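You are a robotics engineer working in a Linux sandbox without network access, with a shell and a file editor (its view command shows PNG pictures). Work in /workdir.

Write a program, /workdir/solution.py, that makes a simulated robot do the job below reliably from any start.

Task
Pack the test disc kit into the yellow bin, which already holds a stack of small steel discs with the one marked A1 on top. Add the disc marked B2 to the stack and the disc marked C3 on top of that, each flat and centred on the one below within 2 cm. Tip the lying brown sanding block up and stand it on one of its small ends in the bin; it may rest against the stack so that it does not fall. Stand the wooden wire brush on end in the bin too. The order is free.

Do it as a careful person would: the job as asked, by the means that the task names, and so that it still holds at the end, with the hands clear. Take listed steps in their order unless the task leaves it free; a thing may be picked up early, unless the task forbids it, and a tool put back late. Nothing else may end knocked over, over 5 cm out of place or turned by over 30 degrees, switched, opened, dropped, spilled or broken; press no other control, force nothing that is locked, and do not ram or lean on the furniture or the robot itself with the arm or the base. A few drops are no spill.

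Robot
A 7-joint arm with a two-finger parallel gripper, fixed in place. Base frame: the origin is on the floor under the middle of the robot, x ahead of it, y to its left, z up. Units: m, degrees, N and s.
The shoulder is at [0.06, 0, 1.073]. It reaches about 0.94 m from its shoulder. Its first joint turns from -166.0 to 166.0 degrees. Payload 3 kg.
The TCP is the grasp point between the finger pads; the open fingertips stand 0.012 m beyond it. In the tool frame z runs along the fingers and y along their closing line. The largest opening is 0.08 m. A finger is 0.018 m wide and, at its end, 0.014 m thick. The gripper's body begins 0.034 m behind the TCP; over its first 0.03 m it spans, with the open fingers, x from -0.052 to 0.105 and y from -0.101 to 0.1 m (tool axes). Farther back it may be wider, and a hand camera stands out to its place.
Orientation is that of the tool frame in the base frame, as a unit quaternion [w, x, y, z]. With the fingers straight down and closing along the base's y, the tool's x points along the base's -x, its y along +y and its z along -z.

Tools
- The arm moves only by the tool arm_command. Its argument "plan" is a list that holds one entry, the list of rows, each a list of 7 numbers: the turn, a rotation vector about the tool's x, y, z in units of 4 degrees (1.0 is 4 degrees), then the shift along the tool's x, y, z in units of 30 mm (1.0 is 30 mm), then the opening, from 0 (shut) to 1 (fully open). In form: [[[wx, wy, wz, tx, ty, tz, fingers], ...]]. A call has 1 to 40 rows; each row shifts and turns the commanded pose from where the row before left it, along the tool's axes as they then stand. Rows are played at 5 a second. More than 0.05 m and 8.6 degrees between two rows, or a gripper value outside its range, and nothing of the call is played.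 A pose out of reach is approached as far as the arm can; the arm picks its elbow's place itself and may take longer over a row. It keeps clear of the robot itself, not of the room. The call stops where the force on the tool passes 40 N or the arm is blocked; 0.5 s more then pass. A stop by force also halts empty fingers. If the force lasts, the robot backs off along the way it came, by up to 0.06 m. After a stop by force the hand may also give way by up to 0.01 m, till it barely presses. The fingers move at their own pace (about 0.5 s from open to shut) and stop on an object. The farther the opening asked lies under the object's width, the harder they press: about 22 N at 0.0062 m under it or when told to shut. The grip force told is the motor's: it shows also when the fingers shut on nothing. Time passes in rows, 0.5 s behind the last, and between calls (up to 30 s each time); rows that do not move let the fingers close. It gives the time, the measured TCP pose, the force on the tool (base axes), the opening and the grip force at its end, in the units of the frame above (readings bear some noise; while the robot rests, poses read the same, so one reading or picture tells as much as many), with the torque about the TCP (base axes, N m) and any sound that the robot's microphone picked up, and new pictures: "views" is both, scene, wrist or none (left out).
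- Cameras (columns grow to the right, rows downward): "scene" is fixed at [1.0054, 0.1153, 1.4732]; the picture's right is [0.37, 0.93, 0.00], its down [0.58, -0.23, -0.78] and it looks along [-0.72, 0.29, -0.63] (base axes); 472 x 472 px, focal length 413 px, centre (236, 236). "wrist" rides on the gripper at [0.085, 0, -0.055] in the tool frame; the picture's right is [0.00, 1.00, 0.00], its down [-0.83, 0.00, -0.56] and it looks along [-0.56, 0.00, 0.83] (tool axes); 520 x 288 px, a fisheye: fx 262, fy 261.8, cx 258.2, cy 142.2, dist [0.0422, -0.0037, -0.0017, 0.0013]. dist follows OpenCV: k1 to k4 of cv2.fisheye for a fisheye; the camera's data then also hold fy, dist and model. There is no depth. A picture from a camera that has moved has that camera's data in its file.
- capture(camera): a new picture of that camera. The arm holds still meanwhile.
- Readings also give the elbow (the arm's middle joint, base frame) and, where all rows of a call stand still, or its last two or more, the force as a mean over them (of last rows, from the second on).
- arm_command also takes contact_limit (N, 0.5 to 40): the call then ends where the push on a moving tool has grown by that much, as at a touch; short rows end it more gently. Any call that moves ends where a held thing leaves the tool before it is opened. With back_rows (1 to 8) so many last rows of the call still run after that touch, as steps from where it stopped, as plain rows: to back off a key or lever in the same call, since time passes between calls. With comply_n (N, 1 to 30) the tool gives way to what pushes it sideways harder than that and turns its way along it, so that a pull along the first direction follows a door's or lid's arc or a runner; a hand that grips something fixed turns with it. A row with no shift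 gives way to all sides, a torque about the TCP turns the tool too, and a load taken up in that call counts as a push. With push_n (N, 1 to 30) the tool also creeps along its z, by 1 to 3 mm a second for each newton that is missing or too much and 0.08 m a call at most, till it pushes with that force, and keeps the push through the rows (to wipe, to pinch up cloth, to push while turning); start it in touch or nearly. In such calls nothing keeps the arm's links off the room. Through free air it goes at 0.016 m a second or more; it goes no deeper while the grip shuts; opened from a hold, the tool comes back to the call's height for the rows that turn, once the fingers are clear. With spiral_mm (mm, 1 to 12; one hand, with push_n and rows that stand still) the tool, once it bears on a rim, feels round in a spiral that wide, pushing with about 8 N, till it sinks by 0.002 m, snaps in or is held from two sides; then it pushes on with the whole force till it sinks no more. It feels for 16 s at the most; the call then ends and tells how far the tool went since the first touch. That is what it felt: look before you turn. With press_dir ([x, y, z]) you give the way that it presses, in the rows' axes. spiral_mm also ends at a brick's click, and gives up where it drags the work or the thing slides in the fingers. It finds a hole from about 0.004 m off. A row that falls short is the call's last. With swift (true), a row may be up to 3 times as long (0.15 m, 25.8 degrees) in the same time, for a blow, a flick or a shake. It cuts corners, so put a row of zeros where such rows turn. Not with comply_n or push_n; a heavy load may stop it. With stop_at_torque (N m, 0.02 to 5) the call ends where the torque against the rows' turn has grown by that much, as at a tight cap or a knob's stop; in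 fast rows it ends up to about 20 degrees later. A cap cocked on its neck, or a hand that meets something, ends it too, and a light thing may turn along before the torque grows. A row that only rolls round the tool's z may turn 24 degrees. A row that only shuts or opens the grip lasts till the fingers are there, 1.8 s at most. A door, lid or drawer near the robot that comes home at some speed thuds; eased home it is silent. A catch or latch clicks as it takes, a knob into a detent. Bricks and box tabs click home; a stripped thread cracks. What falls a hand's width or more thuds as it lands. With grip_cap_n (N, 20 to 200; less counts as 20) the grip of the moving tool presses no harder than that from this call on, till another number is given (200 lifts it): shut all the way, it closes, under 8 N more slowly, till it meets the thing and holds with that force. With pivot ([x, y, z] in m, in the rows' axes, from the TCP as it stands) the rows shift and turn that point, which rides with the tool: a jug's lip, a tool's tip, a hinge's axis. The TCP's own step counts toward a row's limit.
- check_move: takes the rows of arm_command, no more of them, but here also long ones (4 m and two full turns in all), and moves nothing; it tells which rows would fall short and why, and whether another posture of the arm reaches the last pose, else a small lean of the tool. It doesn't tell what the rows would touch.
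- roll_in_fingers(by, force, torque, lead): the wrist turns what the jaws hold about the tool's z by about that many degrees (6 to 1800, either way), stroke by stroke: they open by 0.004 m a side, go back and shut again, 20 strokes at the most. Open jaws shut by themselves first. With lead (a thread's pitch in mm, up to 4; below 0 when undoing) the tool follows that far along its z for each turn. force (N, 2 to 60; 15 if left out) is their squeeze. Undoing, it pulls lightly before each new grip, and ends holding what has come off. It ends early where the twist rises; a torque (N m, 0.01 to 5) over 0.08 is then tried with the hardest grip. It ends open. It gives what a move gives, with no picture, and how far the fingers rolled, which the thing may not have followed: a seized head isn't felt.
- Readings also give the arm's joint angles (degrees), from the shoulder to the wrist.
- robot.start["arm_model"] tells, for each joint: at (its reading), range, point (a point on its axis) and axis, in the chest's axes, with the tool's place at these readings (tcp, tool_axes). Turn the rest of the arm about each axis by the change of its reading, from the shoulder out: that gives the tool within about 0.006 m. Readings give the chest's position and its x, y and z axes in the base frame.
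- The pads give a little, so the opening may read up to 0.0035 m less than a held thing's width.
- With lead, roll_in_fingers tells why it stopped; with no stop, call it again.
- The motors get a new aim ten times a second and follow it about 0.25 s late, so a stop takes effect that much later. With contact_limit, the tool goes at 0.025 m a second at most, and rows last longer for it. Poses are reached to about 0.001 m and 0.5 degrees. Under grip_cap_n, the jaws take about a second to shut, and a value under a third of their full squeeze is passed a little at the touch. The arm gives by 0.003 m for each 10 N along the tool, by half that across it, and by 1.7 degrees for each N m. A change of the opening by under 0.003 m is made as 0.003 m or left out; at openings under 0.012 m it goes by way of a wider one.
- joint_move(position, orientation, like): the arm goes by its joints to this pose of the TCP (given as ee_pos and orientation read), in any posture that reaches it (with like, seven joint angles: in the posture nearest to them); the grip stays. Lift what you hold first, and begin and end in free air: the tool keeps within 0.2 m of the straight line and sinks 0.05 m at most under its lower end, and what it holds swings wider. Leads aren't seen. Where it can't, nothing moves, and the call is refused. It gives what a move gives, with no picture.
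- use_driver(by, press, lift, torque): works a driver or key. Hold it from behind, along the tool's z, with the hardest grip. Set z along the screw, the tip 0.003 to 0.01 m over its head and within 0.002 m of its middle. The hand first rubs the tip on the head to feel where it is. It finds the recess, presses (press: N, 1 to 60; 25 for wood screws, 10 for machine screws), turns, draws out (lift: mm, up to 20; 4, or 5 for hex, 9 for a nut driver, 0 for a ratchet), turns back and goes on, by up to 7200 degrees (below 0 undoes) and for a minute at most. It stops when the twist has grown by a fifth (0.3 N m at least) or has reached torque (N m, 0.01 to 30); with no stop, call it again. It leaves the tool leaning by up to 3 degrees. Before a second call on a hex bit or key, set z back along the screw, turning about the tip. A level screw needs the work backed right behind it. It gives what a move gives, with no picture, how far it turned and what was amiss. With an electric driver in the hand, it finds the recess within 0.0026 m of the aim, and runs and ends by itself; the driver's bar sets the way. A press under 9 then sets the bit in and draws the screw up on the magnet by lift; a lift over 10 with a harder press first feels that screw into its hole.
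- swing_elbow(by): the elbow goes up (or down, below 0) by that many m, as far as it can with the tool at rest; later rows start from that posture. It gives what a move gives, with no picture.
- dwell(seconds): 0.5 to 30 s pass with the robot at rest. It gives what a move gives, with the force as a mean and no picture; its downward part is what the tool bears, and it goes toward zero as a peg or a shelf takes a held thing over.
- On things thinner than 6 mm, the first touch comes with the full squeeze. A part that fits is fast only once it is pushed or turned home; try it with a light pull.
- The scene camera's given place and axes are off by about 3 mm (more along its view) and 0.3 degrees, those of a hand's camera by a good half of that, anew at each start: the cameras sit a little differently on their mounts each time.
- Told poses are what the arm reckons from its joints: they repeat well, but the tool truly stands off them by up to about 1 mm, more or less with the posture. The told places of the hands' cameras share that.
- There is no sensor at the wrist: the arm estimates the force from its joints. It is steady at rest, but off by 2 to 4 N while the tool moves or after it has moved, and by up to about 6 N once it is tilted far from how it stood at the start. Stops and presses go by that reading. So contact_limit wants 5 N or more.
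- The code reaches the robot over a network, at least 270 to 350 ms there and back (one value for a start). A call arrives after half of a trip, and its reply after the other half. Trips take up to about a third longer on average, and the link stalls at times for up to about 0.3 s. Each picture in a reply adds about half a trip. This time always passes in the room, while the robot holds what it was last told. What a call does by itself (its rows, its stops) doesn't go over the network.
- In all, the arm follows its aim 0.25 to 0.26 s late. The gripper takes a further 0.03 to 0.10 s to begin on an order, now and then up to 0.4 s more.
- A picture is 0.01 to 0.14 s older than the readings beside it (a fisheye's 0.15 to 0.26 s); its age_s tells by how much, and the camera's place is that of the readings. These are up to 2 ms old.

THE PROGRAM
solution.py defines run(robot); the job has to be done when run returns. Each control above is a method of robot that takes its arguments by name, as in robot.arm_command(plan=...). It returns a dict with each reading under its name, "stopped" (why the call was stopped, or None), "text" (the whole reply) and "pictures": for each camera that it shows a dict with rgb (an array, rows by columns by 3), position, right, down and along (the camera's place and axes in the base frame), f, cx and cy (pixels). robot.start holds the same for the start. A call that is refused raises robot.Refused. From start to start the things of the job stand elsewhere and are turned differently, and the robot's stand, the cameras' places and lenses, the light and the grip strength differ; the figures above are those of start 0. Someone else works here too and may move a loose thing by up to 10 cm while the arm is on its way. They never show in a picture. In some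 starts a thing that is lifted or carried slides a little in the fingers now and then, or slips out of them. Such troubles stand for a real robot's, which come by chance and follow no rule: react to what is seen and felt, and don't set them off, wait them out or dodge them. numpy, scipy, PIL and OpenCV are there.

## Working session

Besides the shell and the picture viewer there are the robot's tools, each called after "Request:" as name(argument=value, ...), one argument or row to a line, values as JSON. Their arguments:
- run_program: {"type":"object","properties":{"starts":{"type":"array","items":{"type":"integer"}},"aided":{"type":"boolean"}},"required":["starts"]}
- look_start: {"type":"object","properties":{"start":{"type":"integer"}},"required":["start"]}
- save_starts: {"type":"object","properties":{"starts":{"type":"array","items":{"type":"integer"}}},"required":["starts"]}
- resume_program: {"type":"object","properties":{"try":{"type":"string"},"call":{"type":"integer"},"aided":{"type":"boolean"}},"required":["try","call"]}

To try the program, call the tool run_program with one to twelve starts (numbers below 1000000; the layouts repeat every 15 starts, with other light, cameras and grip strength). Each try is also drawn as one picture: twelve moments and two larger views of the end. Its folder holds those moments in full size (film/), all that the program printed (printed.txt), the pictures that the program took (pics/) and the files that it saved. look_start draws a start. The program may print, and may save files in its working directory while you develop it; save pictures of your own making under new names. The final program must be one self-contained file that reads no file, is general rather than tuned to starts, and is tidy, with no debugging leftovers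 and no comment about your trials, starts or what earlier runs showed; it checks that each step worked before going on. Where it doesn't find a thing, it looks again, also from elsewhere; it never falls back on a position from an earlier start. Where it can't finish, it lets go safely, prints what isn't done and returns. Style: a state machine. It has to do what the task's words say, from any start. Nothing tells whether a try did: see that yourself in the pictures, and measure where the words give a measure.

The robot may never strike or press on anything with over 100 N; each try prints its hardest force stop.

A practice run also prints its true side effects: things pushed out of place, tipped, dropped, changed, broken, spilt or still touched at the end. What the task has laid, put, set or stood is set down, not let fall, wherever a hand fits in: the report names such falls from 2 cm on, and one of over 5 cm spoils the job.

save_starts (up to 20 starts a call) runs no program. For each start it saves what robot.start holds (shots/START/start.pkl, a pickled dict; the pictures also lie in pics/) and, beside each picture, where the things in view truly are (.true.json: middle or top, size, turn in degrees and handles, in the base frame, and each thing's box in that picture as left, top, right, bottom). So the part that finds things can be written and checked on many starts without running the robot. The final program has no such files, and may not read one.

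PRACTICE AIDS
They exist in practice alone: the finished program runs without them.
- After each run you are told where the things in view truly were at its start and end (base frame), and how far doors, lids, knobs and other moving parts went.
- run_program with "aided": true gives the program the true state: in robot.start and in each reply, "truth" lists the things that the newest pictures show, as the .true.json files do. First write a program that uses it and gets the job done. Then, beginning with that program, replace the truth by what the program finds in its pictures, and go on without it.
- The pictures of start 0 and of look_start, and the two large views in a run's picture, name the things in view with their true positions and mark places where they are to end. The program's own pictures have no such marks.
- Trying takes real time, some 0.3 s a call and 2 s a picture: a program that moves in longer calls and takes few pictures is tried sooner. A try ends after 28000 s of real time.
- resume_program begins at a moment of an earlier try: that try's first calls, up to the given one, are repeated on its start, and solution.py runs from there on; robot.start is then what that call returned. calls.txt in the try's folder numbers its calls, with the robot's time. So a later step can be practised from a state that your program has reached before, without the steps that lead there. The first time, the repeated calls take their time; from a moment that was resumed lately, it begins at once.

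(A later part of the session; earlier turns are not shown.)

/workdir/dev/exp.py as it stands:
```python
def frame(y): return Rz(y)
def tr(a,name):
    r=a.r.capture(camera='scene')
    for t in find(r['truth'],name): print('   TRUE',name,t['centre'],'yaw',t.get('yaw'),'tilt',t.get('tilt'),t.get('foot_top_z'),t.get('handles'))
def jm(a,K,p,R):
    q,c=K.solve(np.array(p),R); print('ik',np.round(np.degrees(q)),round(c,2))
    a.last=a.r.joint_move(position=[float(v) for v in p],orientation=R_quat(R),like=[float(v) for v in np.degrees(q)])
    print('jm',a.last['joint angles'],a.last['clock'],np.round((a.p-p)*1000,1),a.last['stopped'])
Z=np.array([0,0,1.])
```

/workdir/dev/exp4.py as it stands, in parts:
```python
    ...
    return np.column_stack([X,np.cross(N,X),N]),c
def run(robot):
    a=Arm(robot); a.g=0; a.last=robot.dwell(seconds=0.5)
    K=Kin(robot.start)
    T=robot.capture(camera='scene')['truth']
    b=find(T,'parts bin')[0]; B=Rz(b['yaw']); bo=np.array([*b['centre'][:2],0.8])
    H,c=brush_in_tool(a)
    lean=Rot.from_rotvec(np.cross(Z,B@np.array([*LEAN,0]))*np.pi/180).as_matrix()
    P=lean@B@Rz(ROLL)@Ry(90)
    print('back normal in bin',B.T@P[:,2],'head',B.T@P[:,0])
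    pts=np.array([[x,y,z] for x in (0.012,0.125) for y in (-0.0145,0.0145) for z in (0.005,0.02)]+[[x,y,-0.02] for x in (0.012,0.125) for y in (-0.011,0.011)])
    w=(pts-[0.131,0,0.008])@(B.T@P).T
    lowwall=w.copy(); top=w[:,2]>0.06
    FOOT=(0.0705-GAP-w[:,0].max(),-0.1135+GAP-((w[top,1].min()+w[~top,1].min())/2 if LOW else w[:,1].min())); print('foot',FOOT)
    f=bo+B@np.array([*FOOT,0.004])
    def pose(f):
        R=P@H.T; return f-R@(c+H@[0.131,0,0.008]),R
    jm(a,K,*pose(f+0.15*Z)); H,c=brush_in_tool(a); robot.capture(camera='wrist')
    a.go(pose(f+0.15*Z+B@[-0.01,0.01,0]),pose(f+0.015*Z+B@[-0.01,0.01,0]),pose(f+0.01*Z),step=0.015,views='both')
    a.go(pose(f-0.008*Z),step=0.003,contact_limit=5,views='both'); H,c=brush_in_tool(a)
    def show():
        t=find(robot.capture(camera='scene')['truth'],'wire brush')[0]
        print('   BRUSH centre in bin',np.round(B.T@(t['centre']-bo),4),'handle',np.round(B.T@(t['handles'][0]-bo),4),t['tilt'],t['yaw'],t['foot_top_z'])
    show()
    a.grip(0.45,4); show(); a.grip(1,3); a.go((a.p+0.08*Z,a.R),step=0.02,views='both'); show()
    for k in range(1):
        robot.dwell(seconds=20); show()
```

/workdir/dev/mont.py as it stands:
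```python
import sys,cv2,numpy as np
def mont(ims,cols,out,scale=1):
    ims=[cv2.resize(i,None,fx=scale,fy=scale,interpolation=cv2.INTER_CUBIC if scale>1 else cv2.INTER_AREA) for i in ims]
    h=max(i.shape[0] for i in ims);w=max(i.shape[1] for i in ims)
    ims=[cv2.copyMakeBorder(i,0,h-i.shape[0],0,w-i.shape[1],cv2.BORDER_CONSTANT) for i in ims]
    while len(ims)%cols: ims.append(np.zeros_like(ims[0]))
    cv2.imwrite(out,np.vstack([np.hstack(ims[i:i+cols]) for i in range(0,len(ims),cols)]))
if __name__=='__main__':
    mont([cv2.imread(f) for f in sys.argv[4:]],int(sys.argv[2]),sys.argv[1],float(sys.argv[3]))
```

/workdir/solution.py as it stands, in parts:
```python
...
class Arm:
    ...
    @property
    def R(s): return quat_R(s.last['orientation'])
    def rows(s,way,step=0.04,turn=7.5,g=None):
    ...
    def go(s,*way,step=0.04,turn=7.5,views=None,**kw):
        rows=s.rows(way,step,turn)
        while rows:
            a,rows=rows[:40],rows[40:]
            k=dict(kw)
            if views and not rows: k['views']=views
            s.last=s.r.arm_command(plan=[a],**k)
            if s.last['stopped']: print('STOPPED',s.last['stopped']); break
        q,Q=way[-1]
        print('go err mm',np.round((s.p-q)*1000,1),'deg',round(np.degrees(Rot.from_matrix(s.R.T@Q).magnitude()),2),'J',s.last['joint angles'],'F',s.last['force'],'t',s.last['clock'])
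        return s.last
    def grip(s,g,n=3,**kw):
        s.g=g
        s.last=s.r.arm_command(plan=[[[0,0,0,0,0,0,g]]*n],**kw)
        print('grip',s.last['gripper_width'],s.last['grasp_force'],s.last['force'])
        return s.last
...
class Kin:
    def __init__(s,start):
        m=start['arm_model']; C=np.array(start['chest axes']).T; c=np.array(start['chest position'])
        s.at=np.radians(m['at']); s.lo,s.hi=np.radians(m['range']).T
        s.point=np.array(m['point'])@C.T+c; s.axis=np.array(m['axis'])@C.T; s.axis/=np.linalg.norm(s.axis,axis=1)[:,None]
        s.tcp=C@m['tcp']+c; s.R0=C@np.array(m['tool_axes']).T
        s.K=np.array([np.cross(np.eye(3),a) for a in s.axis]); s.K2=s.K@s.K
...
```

Request:
run_program(
  starts=[4,19,34,49,64,79],
  aided=true,
)

```text
start 4: the program ran to its end; ended at 27 s after 14 calls; force stops 0; side effects: wire brush is still touched; picture: runs/011_start4/film.png
truly, at the start (base frame, m): steel test disc middle [0.424, 0.241, 0.81], turned 3.0 degrees; steel test disc middle [0.184, 0.495, 0.874], turned -45.0 degrees; steel test disc middle [0.323, 0.549, 0.81], turned 83.0 degrees; sanding block middle [0.604, 0.157, 0.815], turned 5.0 degrees; parts bin middle [0.233, 0.445, 0.862], turned 45.0 degrees; wire brush middle [0.555, 0.527, 0.82], turned -42.0 degrees
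truly, at the end (base frame, m): steel test disc middle [0.424, 0.241, 0.81], turned 3.0 degrees; steel test disc middle [0.184, 0.495, 0.874], turned -45.0 degrees; steel test disc middle [0.323, 0.549, 0.81], turned 83.0 degrees; sanding block middle [0.604, 0.157, 0.815], turned 5.0 degrees; parts bin middle [0.233, 0.445, 0.862], turned 45.0 degrees; wire brush middle [0.407, 0.364, 1.037], turned 94.0 degrees; steel test disc middle [0.184, 0.495, 0.854], turned -45.0 degrees; steel test disc middle [0.184, 0.495, 0.834], turned -45.0 degrees; steel test disc middle [0.184, 0.495, 0.814], turned -45.0 degrees; guide pin middle [0.742, 0.386, 0.849], turned -45.0 degrees
truly, parts that move: kitchen scale tare button slides from 0 (shut) to 2 (open) mm: -0 at the start, -0 to -0 on the way, -0 at the end
grip 0.0 23.6 [-0.1, 0.0, 0.1]
grip 0.08 0.1 [0.0, 0.0, 0.1]
grip 0.0226 18.2 [0.3, 0.9, 1.9]
   gamma 13.56690696125299 [-0.01076587  0.00184962  0.11368115] 56
   gamma 13.989804664010865 [-0.01043458  0.00195147  0.11416703] 91

start 19: the program ran to its end; ended at 28 s after 14 calls; force stops 0; side effects: wire brush is still touched; picture: runs/011_start19/film.png
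truly, at the start (base frame, m): steel test disc middle [0.423, 0.241, 0.81], turned 4.0 degrees; steel test disc middle [0.184, 0.495, 0.874], turned -45.0 degrees; steel test disc middle [0.323, 0.55, 0.81], turned 83.0 degrees; sanding block middle [0.604, 0.157, 0.815], turned 5.0 degrees; parts bin middle [0.233, 0.446, 0.862], turned 45.0 degrees; wire brush middle [0.555, 0.527, 0.82], turned -42.0 degrees; steel test disc middle [0.184, 0.495, 0.854], turned -45.0 degrees; steel test disc middle [0.184, 0.495, 0.834], turned -45.0 degrees; steel test disc middle [0.184, 0.495, 0.814], turned -45.0 degrees
truly, at the end (base frame, m): steel test disc middle [0.423, 0.241, 0.81], turned 4.0 degrees; steel test disc middle [0.184, 0.495, 0.874], turned -45.0 degrees; steel test disc middle [0.323, 0.55, 0.81], turned 83.0 degrees; sanding block middle [0.604, 0.157, 0.815], turned 5.0 degrees; parts bin middle [0.233, 0.446, 0.862], turned 45.0 degrees; wire brush middle [0.401, 0.37, 1.037], turned 121.0 degrees; steel test disc middle [0.184, 0.495, 0.854], turned -45.0 degrees; steel test disc middle [0.184, 0.495, 0.834], turned -45.0 degrees; steel test disc middle [0.184, 0.495, 0.814], turned -45.0 degrees; guide pin middle [0.742, 0.386, 0.849], turned -45.0 degrees
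truly, parts that move: kitchen scale tare button slides from 0 (shut) to 2 (open) mm: -0 at the start, -0 to -0 on the way, -0 at the end
grip 0.0 20.7 [0.0, 0.0, -0.1]
grip 0.08 0.2 [0.1, -0.1, 0.1]
grip 0.0226 16.0 [0.8, 1.2, 2.6]
   gamma 10.929903831141493 [-0.00344667  0.00217559  0.11605674] 59
   gamma 11.331847270987595 [-0.00395655  0.00151237  0.11565465] 94

start 34: the program ran to its end; ended at 28 s after 14 calls; force stops 0; side effects: wire brush is still touched; picture: runs/011_start34/film.png
truly, at the start (base frame, m): steel test disc middle [0.424, 0.241, 0.81], turned 3.0 degrees; steel test disc middle [0.184, 0.495, 0.874], turned -45.0 degrees; steel test disc middle [0.323, 0.549, 0.81], turned 83.0 degrees; sanding block middle [0.604, 0.157, 0.815], turned 5.0 degrees; parts bin middle [0.233, 0.445, 0.862], turned 45.0 degrees; wire brush middle [0.555, 0.527, 0.82], turned -42.0 degrees
truly, at the end (base frame, m): steel test disc middle [0.424, 0.241, 0.81], turned 3.0 degrees; steel test disc middle [0.184, 0.495, 0.874], turned -45.0 degrees; steel test disc middle [0.323, 0.549, 0.81], turned 83.0 degrees; sanding block middle [0.604, 0.157, 0.815], turned 5.0 degrees; parts bin middle [0.233, 0.445, 0.862], turned 45.0 degrees; wire brush middle [0.42, 0.353, 1.037], turned -37.0 degrees; steel test disc middle [0.184, 0.495, 0.854], turned -45.0 degrees; steel test disc middle [0.184, 0.495, 0.834], turned -45.0 degrees; steel test disc middle [0.184, 0.495, 0.814], turned -45.0 degrees; guide pin middle [0.742, 0.386, 0.849], turned -45.0 degrees
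truly, parts that move: kitchen scale tare button slides from 0 (shut) to 2 (open) mm: -0 at the start, -0 to -0 on the way, -0 at the end
grip 0.0 17.5 [0.0, 0.0, 0.0]
grip 0.0798 0.1 [0.1, 0.1, -0.1]
grip 0.0228 19.6 [0.5, 0.2, 1.4]
   gamma 22.955384132397114 [-0.0280331   0.00106694  0.11005302] 47
   gamma 22.513445783049207 [-0.02764997  0.00128569  0.10874868] 82

start 49: the program ran to its end; ended at 28 s after 14 calls; force stops 0; side effects: wire brush is still touched; picture: runs/011_start49/film.png
truly, at the start (base frame, m): steel test disc middle [0.423, 0.241, 0.81], turned 4.0 degrees; steel test disc middle [0.184, 0.495, 0.874], turned -45.0 degrees; steel test disc middle [0.323, 0.55, 0.81], turned 83.0 degrees; sanding block middle [0.604, 0.157, 0.815], turned 5.0 degrees; parts bin middle [0.233, 0.446, 0.862], turned 45.0 degrees; wire brush middle [0.555, 0.527, 0.82], turned -42.0 degrees
truly, at the end (base frame, m): steel test disc middle [0.423, 0.241, 0.81], turned 4.0 degrees; steel test disc middle [0.184, 0.495, 0.874], turned -45.0 degrees; steel test disc middle [0.323, 0.55, 0.81], turned 83.0 degrees; sanding block middle [0.604, 0.157, 0.815], turned 5.0 degrees; parts bin middle [0.233, 0.446, 0.862], turned 45.0 degrees; wire brush middle [0.4, 0.369, 1.037], turned 133.0 degrees; steel test disc middle [0.184, 0.495, 0.854], turned -45.0 degrees; steel test disc middle [0.184, 0.495, 0.834], turned -45.0 degrees; steel test disc middle [0.184, 0.495, 0.814], turned -45.0 degrees; guide pin middle [0.742, 0.386, 0.849], turned -45.0 degrees
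truly, parts that move: kitchen scale tare button slides from 0 (shut) to 2 (open) mm: -0 at the start, -0 to -0 on the way, -0 at the end
grip 0.0 27.4 [0.0, 0.0, 0.1]
grip 0.0795 0.0 [0.0, 0.0, 0.1]
grip 0.0226 18.9 [2.7, 0.4, 1.3]
   gamma 11.24999028702278 [-0.00422395  0.00152369  0.11570262] 59
   gamma 10.753634219668559 [-0.00276386  0.00043564  0.11532485] 95

start 64: the program ran to its end; ended at 28 s after 14 calls; force stops 0; side effects: wire brush is still touched; picture: runs/011_start64/film.png
truly, at the start (base frame, m): steel test disc middle [0.423, 0.241, 0.81], turned 4.0 degrees; steel test disc middle [0.184, 0.495, 0.874], turned -45.0 degrees; steel test disc middle [0.323, 0.55, 0.81], turned 83.0 degrees; sanding block middle [0.604, 0.157, 0.815], turned 5.0 degrees; parts bin middle [0.233, 0.446, 0.862], turned 45.0 degrees; wire brush middle [0.555, 0.527, 0.82], turned -42.0 degrees; steel test disc middle [0.184, 0.495, 0.854], turned -45.0 degrees; steel test disc middle [0.184, 0.495, 0.834], turned -45.0 degrees
truly, at the end (base frame, m): steel test disc middle [0.423, 0.241, 0.81], turned 4.0 degrees; steel test disc middle [0.184, 0.495, 0.874], turned -45.0 degrees; steel test disc middle [0.323, 0.55, 0.81], turned 83.0 degrees; sanding block middle [0.604, 0.157, 0.815], turned 5.0 degrees; parts bin middle [0.233, 0.446, 0.862], turned 45.0 degrees; wire brush middle [0.404, 0.368, 1.038], turned 121.0 degrees; steel test disc middle [0.184, 0.495, 0.854], turned -45.0 degrees; steel test disc middle [0.184, 0.495, 0.834], turned -45.0 degrees; steel test disc middle [0.184, 0.495, 0.814], turned -45.0 degrees; guide pin middle [0.742, 0.386, 0.849], turned -45.0 degrees
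truly, parts that move: kitchen scale tare button slides from 0 (shut) to 2 (open) mm: -0 at the start, -0 to -0 on the way, -0 at the end
grip 0.0 17.3 [0.0, 0.1, -0.1]
grip 0.0799 0.1 [-0.1, -0.1, 0.0]
grip 0.0226 21.8 [-1.2, -0.2, 1.1]
   gamma 12.756986840607933 [-0.00696168  0.00236881  0.1136104 ] 58
   gamma 12.644447277552132 [-0.0072698   0.00257281  0.11461213] 92

start 79: the program ran to its end; ended at 29 s after 14 calls; force stops 0; side effects: wire brush is still touched; picture: runs/011_start79/film.png
truly, at the start (base frame, m): steel test disc middle [0.424, 0.241, 0.81], turned 3.0 degrees; steel test disc middle [0.184, 0.495, 0.874], turned -45.0 degrees; steel test disc middle [0.323, 0.549, 0.81], turned 83.0 degrees; sanding block middle [0.604, 0.157, 0.815], turned 5.0 degrees; parts bin middle [0.233, 0.445, 0.862], turned 45.0 degrees; wire brush middle [0.555, 0.527, 0.82], turned -42.0 degrees
truly, at the end (base frame, m): steel test disc middle [0.424, 0.241, 0.81], turned 3.0 degrees; steel test disc middle [0.184, 0.495, 0.874], turned -45.0 degrees; steel test disc middle [0.323, 0.549, 0.81], turned 83.0 degrees; sanding block middle [0.604, 0.157, 0.815], turned 5.0 degrees; parts bin middle [0.233, 0.445, 0.862], turned 45.0 degrees; wire brush middle [0.405, 0.366, 1.038], turned 109.0 degrees; steel test disc middle [0.184, 0.495, 0.854], turned -45.0 degrees; steel test disc middle [0.184, 0.495, 0.834], turned -45.0 degrees; steel test disc middle [0.184, 0.495, 0.814], turned -45.0 degrees; guide pin middle [0.742, 0.386, 0.849], turned -45.0 degrees
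truly, parts that move: kitchen scale tare button slides from 0 (shut) to 2 (open) mm: -0 at the start, -0 to -0 on the way, -0 at the end
grip 0.0 26.4 [0.0, 0.0, 0.0]
grip 0.0799 0.0 [0.0, 0.0, 0.0]
grip 0.0227 20.7 [-0.2, 0.6, 2.0]
   gamma 12.817584900198426 [-0.00820658  0.00233009  0.11417444] 57
   gamma 12.54704933392944 [-0.0076195   0.00194928  0.11404575] 92
```

```bash
cd /workdir; python3 - <<'E'
s=open('dev/exp4.py').read()
s=s.replace("def run(robot):\n","def run(robot):\n    global print\n    _p=print\n    print=lambda *a:(None if a[0] in('go err mm','ik','jm','grip','STOPPED') else _p(*a))\n")
open('dev/exp4.py','w').write(s)
E
cat dev/base.py dev/kin.py dev/exp.py dev/exp4.py > solution.py; echo "LEAN=(6,-6); ROLL=-90; GAP=0.003; LOW=False" >> solution.py
```

```text
(no output)
```

Request:
resume_program(
  try="011_start4",
  call=14,
  aided=true,
)

```text
start 4: the program ran to its end; ended at 66 s after 17 calls; force stops 0; side effects: none; picture: runs/012_start4/film.png
truly, at the start (base frame, m): steel test disc middle [0.424, 0.241, 0.81], turned 3.0 degrees; steel test disc middle [0.184, 0.495, 0.874], turned -45.0 degrees; steel test disc middle [0.323, 0.549, 0.81], turned 83.0 degrees; sanding block middle [0.604, 0.157, 0.815], turned 5.0 degrees; parts bin middle [0.233, 0.445, 0.862], turned 45.0 degrees; wire brush middle [0.555, 0.527, 0.82], turned -42.0 degrees
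truly, at the end (base frame, m): steel test disc middle [0.424, 0.241, 0.81], turned 3.0 degrees; steel test disc middle [0.184, 0.495, 0.874], turned -45.0 degrees; steel test disc middle [0.323, 0.549, 0.81], turned 83.0 degrees; sanding block middle [0.604, 0.157, 0.815], turned 5.0 degrees; parts bin middle [0.233, 0.445, 0.862], turned 45.0 degrees; wire brush middle [0.341, 0.421, 0.936], turned -179.0 degrees; steel test disc middle [0.184, 0.495, 0.854], turned -45.0 degrees; steel test disc middle [0.184, 0.495, 0.834], turned -45.0 degrees; steel test disc middle [0.184, 0.495, 0.814], turned -45.0 degrees; kitchen scale tare button middle [0.254, 0.671, 0.819], slid to -0.0 (shut 0.0, open 0.002); lid middle [0.636, 0.665, 0.904], turned -37.0 degrees
truly, parts that move: kitchen scale tare button slides from 0 (shut) to 2 (open) mm: -0 at the start, -0 to -0 on the way, -0 at the end
   gamma 13.981750134200738 [-0.01064651  0.00186108  0.11421124] 91
back normal in bin [-0.0054731  -0.9945269  -0.10433738] head [-0.10433738  0.10433738 -0.9890538 ]
foot (np.float64(0.04064679228691696), np.float64(-0.0860701688957592))
   gamma 13.885221517386098 [-0.01013293  0.00184813  0.11484598] 96
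   gamma 13.542276680654997 [-0.00993102  0.00155609  0.11459155] 96
   BRUSH centre in bin [ 0.0544 -0.0926  0.137 ] handle [ 0.0615 -0.1138  0.211 ] 96 176.0 [0.802, 1.072]
   BRUSH centre in bin [ 0.0594 -0.0933  0.136 ] handle [ 0.0665 -0.1146  0.21  ] 95 -179.0 [0.802, 1.071]
   BRUSH centre in bin [ 0.0594 -0.0933  0.136 ] handle [ 0.0665 -0.1146  0.21  ] 95 -179.0 [0.802, 1.071]
   BRUSH centre in bin [ 0.0594 -0.0933  0.136 ] handle [ 0.0665 -0.1146  0.21  ] 95 -179.0 [0.802, 1.071]
```

```bash
cd /workdir; cat dev/base.py dev/kin.py dev/exp.py dev/exp4.py > solution.py; echo "LEAN=(6,-6); ROLL=90; GAP=0.003; LOW=False" >> solution.py
```

```text
(no output)
```

Request:
resume_program(
  try="011_start4",
  call=14,
  aided=true,
)

```text
start 4: the program ran to its end; ended at 68 s after 17 calls; force stops 0; side effects: none; picture: runs/013_start4/film.png
truly, at the start (base frame, m): steel test disc middle [0.424, 0.241, 0.81], turned 3.0 degrees; steel test disc middle [0.184, 0.495, 0.874], turned -45.0 degrees; steel test disc middle [0.323, 0.549, 0.81], turned 83.0 degrees; sanding block middle [0.604, 0.157, 0.815], turned 5.0 degrees; parts bin middle [0.233, 0.445, 0.862], turned 45.0 degrees; wire brush middle [0.555, 0.527, 0.82], turned -42.0 degrees
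truly, at the end (base frame, m): steel test disc middle [0.424, 0.241, 0.81], turned 3.0 degrees; steel test disc middle [0.184, 0.495, 0.874], turned -45.0 degrees; steel test disc middle [0.323, 0.549, 0.81], turned 83.0 degrees; sanding block middle [0.604, 0.157, 0.815], turned 5.0 degrees; parts bin middle [0.233, 0.445, 0.862], turned 45.0 degrees; wire brush middle [0.239, 0.459, 0.881], turned -71.0 degrees; steel test disc middle [0.184, 0.495, 0.854], turned -45.0 degrees; steel test disc middle [0.184, 0.495, 0.834], turned -45.0 degrees; steel test disc middle [0.184, 0.495, 0.814], turned -45.0 degrees; kitchen scale tare button middle [0.254, 0.671, 0.819], slid to -0.0 (shut 0.0, open 0.002); lid middle [0.636, 0.665, 0.904], turned -37.0 degrees; lid middle [0.552, 0.75, 0.904], turned -57.0 degrees
truly, parts that move: kitchen scale tare button slides from 0 (shut) to 2 (open) mm: -0 at the start, -0 to -0 on the way, -0 at the end
   gamma 13.981750134200738 [-0.01064651  0.00186108  0.11421124] 91
back normal in bin [0.0054731  0.9945269  0.10433738] head [-0.10433738  0.10433738 -0.9890538 ]
foot (np.float64(0.040597534392601234), np.float64(-0.07017689433344321))
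   gamma 13.483894739549307 [-0.00988677  0.00128102  0.11483963] 84
   gamma 13.959602566861147 [-0.01041763  0.00203534  0.11480758] 84
   BRUSH centre in bin [ 0.0544 -0.0912  0.137 ] handle [ 0.0629 -0.087   0.214 ] 84 -178.0 [0.802, 1.072]
   BRUSH centre in bin [0.0141 0.0057 0.081 ] handle [0.0431 0.0714 0.107 ] 148 -71.0 [0.796, 0.965]
   BRUSH centre in bin [0.0141 0.0057 0.081 ] handle [0.0431 0.0714 0.107 ] 148 -71.0 [0.796, 0.965]
   BRUSH centre in bin [0.0141 0.0057 0.081 ] handle [0.0431 0.0714 0.107 ] 148 -71.0 [0.796, 0.965]
```

```bash
cd /workdir; cat dev/base.py dev/kin.py dev/exp.py dev/exp4.py > solution.py; echo "LEAN=(6,-6); ROLL=0; GAP=0.003; LOW=False" >> solution.py
```

```text
(no output)
```

Request:
resume_program(
  try="011_start4",
  call=14,
  aided=true,
)

```text
start 4: the program ran to its end; ended at 66 s after 17 calls; force stops 0; side effects: none; picture: runs/014_start4/film.png
truly, at the start (base frame, m): steel test disc middle [0.424, 0.241, 0.81], turned 3.0 degrees; steel test disc middle [0.184, 0.495, 0.874], turned -45.0 degrees; steel test disc middle [0.323, 0.549, 0.81], turned 83.0 degrees; sanding block middle [0.604, 0.157, 0.815], turned 5.0 degrees; parts bin middle [0.233, 0.445, 0.862], turned 45.0 degrees; wire brush middle [0.555, 0.527, 0.82], turned -42.0 degrees
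truly, at the end (base frame, m): steel test disc middle [0.424, 0.241, 0.81], turned 3.0 degrees; steel test disc middle [0.184, 0.495, 0.874], turned -45.0 degrees; steel test disc middle [0.323, 0.549, 0.81], turned 83.0 degrees; sanding block middle [0.604, 0.157, 0.815], turned 5.0 degrees; parts bin middle [0.233, 0.445, 0.862], turned 45.0 degrees; wire brush middle [0.319, 0.412, 0.866], turned 152.0 degrees; steel test disc middle [0.184, 0.495, 0.854], turned -45.0 degrees; steel test disc middle [0.184, 0.495, 0.834], turned -45.0 degrees; steel test disc middle [0.184, 0.495, 0.814], turned -45.0 degrees; kitchen scale tare button middle [0.254, 0.671, 0.819], slid to -0.0 (shut 0.0, open 0.002); lid middle [0.636, 0.665, 0.904], turned -37.0 degrees; lid middle [0.552, 0.75, 0.904], turned -57.0 degrees
truly, parts that move: kitchen scale tare button slides from 0 (shut) to 2 (open) mm: -0 at the start, -0 to -0 on the way, -0 at the end
   gamma 13.981750134200738 [-0.01064651  0.00186108  0.11421124] 91
back normal in bin [ 0.9945269   0.0054731  -0.10433738] head [-0.10433738  0.10433738 -0.9890538 ]
foot (np.float64(0.043070168895759195), np.float64(-0.08364679228691696))
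   gamma 14.129520492654805 [-0.01055495  0.00181069  0.11506974] 96
   gamma 13.253191028301298 [-0.00918649  0.00200285  0.11454513] 97
   BRUSH centre in bin [ 0.0474 -0.0983  0.137 ] handle [ 0.0693 -0.1075  0.21  ] 97 179.0 [0.802, 1.072]
   BRUSH centre in bin [ 0.0474 -0.1054  0.136 ] handle [ 0.0679 -0.1117  0.21  ] 94 174.0 [0.801, 1.07]
   BRUSH centre in bin [ 0.0375 -0.0841  0.066 ] handle [ 0.07   -0.1478  0.095 ] 91 152.0 [0.8, 0.931]
   BRUSH centre in bin [ 0.0375 -0.0841  0.066 ] handle [ 0.07   -0.1478  0.095 ] 91 152.0 [0.8, 0.931]
```

```bash
cd /workdir; cat dev/base.py dev/kin.py dev/exp.py dev/exp4.py > solution.py; echo "LEAN=(6,-6); ROLL=-45; GAP=0.003; LOW=False" >> solution.py
```

```text
(no output)
```

Request:
resume_program(
  try="011_start4",
  call=14,
  aided=true,
)

```text
start 4: the program ran to its end; ended at 65 s after 17 calls; force stops 0; side effects: none; picture: runs/015_start4/film.png
truly, at the start (base frame, m): steel test disc middle [0.424, 0.241, 0.81], turned 3.0 degrees; steel test disc middle [0.184, 0.495, 0.874], turned -45.0 degrees; steel test disc middle [0.323, 0.549, 0.81], turned 83.0 degrees; sanding block middle [0.604, 0.157, 0.815], turned 5.0 degrees; parts bin middle [0.233, 0.445, 0.862], turned 45.0 degrees; wire brush middle [0.555, 0.527, 0.82], turned -42.0 degrees
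truly, at the end (base frame, m): steel test disc middle [0.424, 0.241, 0.81], turned 3.0 degrees; steel test disc middle [0.184, 0.495, 0.874], turned -45.0 degrees; steel test disc middle [0.323, 0.549, 0.81], turned 83.0 degrees; sanding block middle [0.604, 0.157, 0.815], turned 5.0 degrees; parts bin middle [0.233, 0.445, 0.862], turned 45.0 degrees; wire brush middle [0.31, 0.409, 0.863], turned 160.0 degrees; steel test disc middle [0.184, 0.495, 0.854], turned -45.0 degrees; steel test disc middle [0.184, 0.495, 0.834], turned -45.0 degrees; steel test disc middle [0.184, 0.495, 0.814], turned -45.0 degrees; kitchen scale tare button middle [0.254, 0.671, 0.819], slid to -0.0 (shut 0.0, open 0.002); lid middle [0.636, 0.665, 0.904], turned -37.0 degrees; lid middle [0.552, 0.75, 0.904], turned -57.0 degrees
truly, parts that move: kitchen scale tare button slides from 0 (shut) to 2 (open) mm: -0 at the start, -0 to -0 on the way, -0 at the end
   gamma 13.981750134200738 [-0.01064651  0.00186108  0.11421124] 91
back normal in bin [ 0.69936665 -0.69936665 -0.14755534] head [-0.10433738  0.10433738 -0.9890538 ]
foot (np.float64(0.03643840351899702), np.float64(-0.07943840351899703))
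   gamma 13.986053161942422 [-0.01013149  0.00167163  0.11442766] 99
   gamma 13.984698198753337 [-0.01035105  0.0016472   0.11444423] 99
   BRUSH centre in bin [ 0.0438 -0.0877  0.137 ] handle [ 0.0601 -0.1054  0.21  ] 99 173.0 [0.803, 1.072]
   BRUSH centre in bin [ 0.029  -0.0799  0.063 ] handle [ 0.07   -0.1379  0.091 ] 90 160.0 [0.801, 0.926]
   BRUSH centre in bin [ 0.029  -0.0799  0.063 ] handle [ 0.07   -0.1379  0.091 ] 90 160.0 [0.801, 0.926]
   BRUSH centre in bin [ 0.029  -0.0799  0.063 ] handle [ 0.07   -0.1379  0.091 ] 90 160.0 [0.801, 0.926]
```

```bash
mkdir -p /workdir/src; cd /workdir
cat > src/10_geometry.py <<'E'
"""Packs the test disc kit into the yellow bin.

Discs B2 and C3 go on the stack.  The sanding block is tipped up on the table, taken again from
above and stood in the bin.  The wire brush is taken by the end of its handle, so that it swings
head down, and is stood in a back corner, where the stack and two walls keep it from falling.

Poses are pairs (position, rotation matrix) in the base frame; lengths in m, angles in degrees.
"""
from collections import Counter, namedtuple
from itertools import product

import cv2
import numpy as np
from scipy import ndimage
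from scipy.spatial.transform import Rotation

# ---------------------------------------------------------------------------- geometry

X, Y, Z = np.eye(3)
DOWN = np.diag([-1.0, 1.0, -1.0])


def unit(v):
    return v / (np.linalg.norm(v, axis=-1, keepdims=True) + 1e-12)


def turn(axis, degrees):
    return Rotation.from_rotvec(unit(np.asarray(axis, float)) * np.radians(degrees)).as_matrix()


def rotation_vector(matrix):
    return np.degrees(Rotation.from_matrix(matrix).as_rotvec())


def heading(v):
    return np.degrees(np.arctan2(v[1], v[0]))


def level(v):
    return np.asarray(v, float) * [1, 1, 0]


def angle_between(a, b):
    return np.degrees(np.arccos(np.clip(unit(a) @ unit(b), -1, 1)))


def ramp(value, zero, one):
    return np.clip((value - zero) / (one - zero), 0, 1)


class Pose(namedtuple("Pose", "p R")):
    def __matmul__(self, other):
        return Pose(self.p + self.R @ other.p, self.R @ other.R)

    def inverse(self):
        return Pose(-self.R.T @ self.p, self.R.T)

    def apply(self, points):
        return np.asarray(points, float) @ self.R.T + self.p

    def shifted(self, by):
        return Pose(self.p + by, self.R)

    def at_height(self, z):
        return Pose(level(self.p) + z * Z, self.R)

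    def turned(self, rotation, about=None):
        about = self.p if about is None else about
        return Pose(about + rotation @ (self.p - about), rotation @ self.R)

    def towards(self, other, share):
        rest = rotation_vector(other.R @ self.R.T)
        return Pose(self.p + share * (other.p - self.p), turn(rest, share * np.linalg.norm(rest)) @ self.R)

    def gap(self, other):
        return np.linalg.norm(other.p - self.p), np.linalg.norm(rotation_vector(other.R @ self.R.T))


def steps_between(a, b, length, angle):
    """The poses from just after a up to b, at most so far apart."""
    distance, degrees = a.gap(b)
    count = int(max(1, np.ceil(distance / length), np.ceil(degrees / angle)))
    return [a.towards(b, (k + 1) / count) for k in range(count)]


def box_corners(xs, ys, zs):
    return np.array(list(product(xs, ys, zs)), float)


def box_surface(xs, ys, zs, spacing=0.009):
    axes = [np.linspace(a, b, int(np.ceil(abs(b - a) / spacing)) + 1) for a, b in (xs, ys, zs)]
    points = box_corners(*axes)
    return points[np.any([np.isin(points[:, k], axes[k][[0, -1]]) for k in range(3)], axis=0)]


def ring(radius, z, count):
    a = np.arange(count) * 2 * np.pi / count
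    return np.column_stack([radius * np.cos(a), radius * np.sin(a), np.full(count, z)])


E
cat > src/30_arm.py <<'E'
# ---------------------------------------------------------------------------- the arm

FULL_OPENING = 0.08
CAMERA_AT = np.array([0.085, 0.0, -0.055])
STRAIN_LIMIT = 1.0


class Kinematics:
    """The arm's model, for many postures at once (angles in radians)."""

    def __init__(self, start):
        model, axes = start["arm_model"], np.array(start["chest axes"])
        chest = np.array(start["chest position"])
        self.zero = np.radians(model["at"])
        self.low, self.high = np.radians(model["range"]).T
        self.points = np.array(model["point"]) @ axes + chest
        self.axes = unit(np.array(model["axis"]) @ axes)
        self.tool = Pose(np.array(model["tcp"]) @ axes + chest, (np.array(model["tool_axes"]) @ axes).T)
        self.shoulder = self.points[1]

    def forward(self, q):
        """Tool positions and rotations, and each joint's axis and a point on it."""
        rotation, shift = np.tile(np.eye(3), (len(q), 1, 1)), np.zeros((len(q), 3))
        axes, points = np.empty((2, len(q), 7, 3))
        for k, (axis, point) in enumerate(zip(self.axes, self.points)):
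            axes[:, k], points[:, k] = rotation @ axis, rotation @ point + shift
            angle, cross = (q[:, k] - self.zero[k])[:, None, None], np.cross(np.eye(3), axis)
            rotation = rotation @ (np.eye(3) + np.sin(angle) * cross + (1 - np.cos(angle)) * (cross @ cross))
            shift = points[:, k] - rotation @ point
        return rotation @ self.tool.p + shift, rotation @ self.tool.R, axes, points

    def excursion(self, q):
        return (2 * q - self.low - self.high) / (self.high - self.low)

    def follow(self, poses, q, rounds=30):
        """Postures for the poses, each sought from its q, and their strain (below 1 is usable)."""
        p, R, q = np.array([a.p for a in poses]), np.array([a.R for a in poses]), np.array(q)
        for k in range(rounds):
            now, frame, axes, points = self.forward(q)
            miss = np.hstack([p - now, 0.3 * Rotation.from_matrix(R @ frame.swapaxes(1, 2)).as_rotvec()])
            Jt = np.concatenate([np.cross(axes, now[:, None] - points), 0.3 * axes], axis=2)
            J = Jt.swapaxes(1, 2)
            ease = -0.25 * self.excursion(q) ** 5
            ease[:, 2] -= 0.15 * q[:, 2]
            ease = ease[..., None] * (k < rounds - 6)
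            step = (ease + Jt @ np.linalg.solve(J @ Jt + 2e-4 * np.eye(6), miss[..., None] - J @ ease))[..., 0]
            q = np.clip(q + step / np.maximum(1, np.abs(step).max(1, keepdims=True) / 0.4), self.low, self.high)
            q[:, 3] = np.maximum(q[:, 3], np.radians(30))
        degrees = np.degrees(q)
        worst = np.max([(np.abs(self.excursion(q)).max(1) / 0.94) ** 6,
                        np.exp((38 - degrees[:, 3]) / 12),
                        np.exp((12 - degrees[:, 5]) / 10),
                        (degrees[:, 2] / 70) ** 2], axis=0)
        return q, worst + 500 * np.linalg.norm(miss, axis=1)

    def solve(self, poses):
        """The easiest elbow-up posture for each pose, and its strain."""
        wrists = list(product((-70, 70), (-160, -45, 70)))
        seeds = np.radians([[heading(a.p - self.shoulder), 20, 0, 100, q5, 70, q7]
                            for a in poses for q5, q7 in wrists])
        q, strain = self.follow([a for a in poses for _ in wrists], seeds)
        best = strain.reshape(len(poses), -1).argmin(1) + len(wrists) * np.arange(len(poses))
        return q[best], strain[best]


class Arm:
    """Moves the tool through poses and keeps the last readings."""

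    def __init__(self, robot):
        self.robot, self.reading = robot, robot.start
        self.model = Kinematics(robot.start)
        self.opening = FULL_OPENING

    @property
    def pose(self):
        w, x, y, z = self.reading["orientation"]
        return Pose(np.array(self.reading["ee_pos"]), Rotation.from_quat([x, y, z, w]).as_matrix())

    @property
    def joints(self):
        return np.radians(self.reading["joint angles"])

    @property
    def width(self):
        return self.reading["gripper_width"]

    def rows(self, route, length, angle):
        rows, last = [], self.pose
        for goal in route:
            for pose in steps_between(last, goal, length, angle):
                step = last.inverse() @ pose
                rows.append([*rotation_vector(step.R) / 4, *step.p / 0.03, self.opening / FULL_OPENING])
                last = pose
        return np.array(rows).tolist()

    def can_follow(self, *route):
        try:
            return "would fall short" not in self.robot.check_move(plan=[self.rows(route, 0.15, 30)])
        except self.robot.Refused:
            return False

    def move(self, *route, speed=0.15, **options):
        """Goes through the poses on straight lines; tells whether it got to the last."""
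        rows = self.rows(route, speed / 5, 7)
        for k in range(0, len(rows), 40):
            self.reading = self.robot.arm_command(plan=[rows[k:k + 40]], **options)
            if self.reading["stopped"]:
                return False
        distance, degrees = self.pose.gap(route[-1])
        return distance < 0.006 and degrees < 2.5

    def jump(self, pose, posture):
        """Goes to the pose by the joints; only for free air, well above everything."""
        x, y, z, w = Rotation.from_matrix(pose.R).as_quat().tolist()
        try:
            self.reading = self.robot.joint_move(position=pose.p.tolist(), orientation=[w, x, y, z],
                                                 like=np.degrees(posture).tolist())
        except self.robot.Refused:
            return False
        return not self.reading["stopped"] and self.pose.gap(pose)[0] < 0.006

    def set_fingers(self, opening, rows=4, **options):
        self.opening = opening
        self.reading = self.robot.arm_command(plan=[[[0, 0, 0, 0, 0, 0, opening / FULL_OPENING]] * rows], **options)


E
cat > dev/tour.py <<'E'
import pickle
def viewpoint(arm, eye, target):
    ahead = unit(target - eye); poses = []
    for roll in range(0, 360, 30):
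        side = unit(np.cross(ahead, turn(Z, roll) @ X))
        R = np.column_stack([np.cross(side, ahead), side, ahead]) @ turn(Y, 28)
        poses.append(Pose(eye - R @ CAMERA_AT, R))
    q, strain = arm.model.solve(poses)
    cost = strain + 0.15 * np.abs(q - arm.joints).max(1)
    for k in np.argsort(cost)[:3]:
        if strain[k] < 1 and arm.jump(poses[k], q[k]): return True
    print('no view', eye, strain.min()); return False
def run(robot):
    arm = Arm(robot); out = {'start': robot.start, 'views': []}
    T = robot.start['truth']
    things = [t for t in T if t['name'] in ('parts bin','sanding block','wire brush') or (t['name']=='steel test disc' and t['centre'][2]<0.812 and True)]
    bin_ = [t for t in things if t['name']=='parts bin'][0]
    things = [t for t in things if t is bin_ or np.linalg.norm(level(np.array(t['centre'])-bin_['centre']))>0.1]
    for n,t in enumerate(things):
        c = np.array(t['centre']); out_ = unit(level(c - arm.model.shoulder)); side = np.cross(Z, out_)
        if t is bin_: eyes = [level(c) + 1.2*Z + s*0.04*side for s in (-1,1)]
        else:
            eyes = [level(c) + 1.1*Z + a*out_ + b*side for a,b in ((-0.02,0.15),(-0.15,0),(-0.02,-0.15),(0.07,0))]
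        for e in eyes:
            r = np.linalg.norm(level(e - arm.model.shoulder)); e = e - unit(level(e-arm.model.shoulder))*max(0, r-0.8)
            if viewpoint(arm, e, c):
                r = robot.capture(camera='wrist')
                out['views'].append(dict(n=n, name=t['name'], target=c, pic=r['pictures']['wrist'], truth=r['truth'], pose=(arm.pose.p, arm.pose.R), width=arm.width))
    pickle.dump(out, open('tour.pkl','wb'))
E
cat src/10_geometry.py src/30_arm.py dev/tour.py > solution.py
```

```text
(no output)
```

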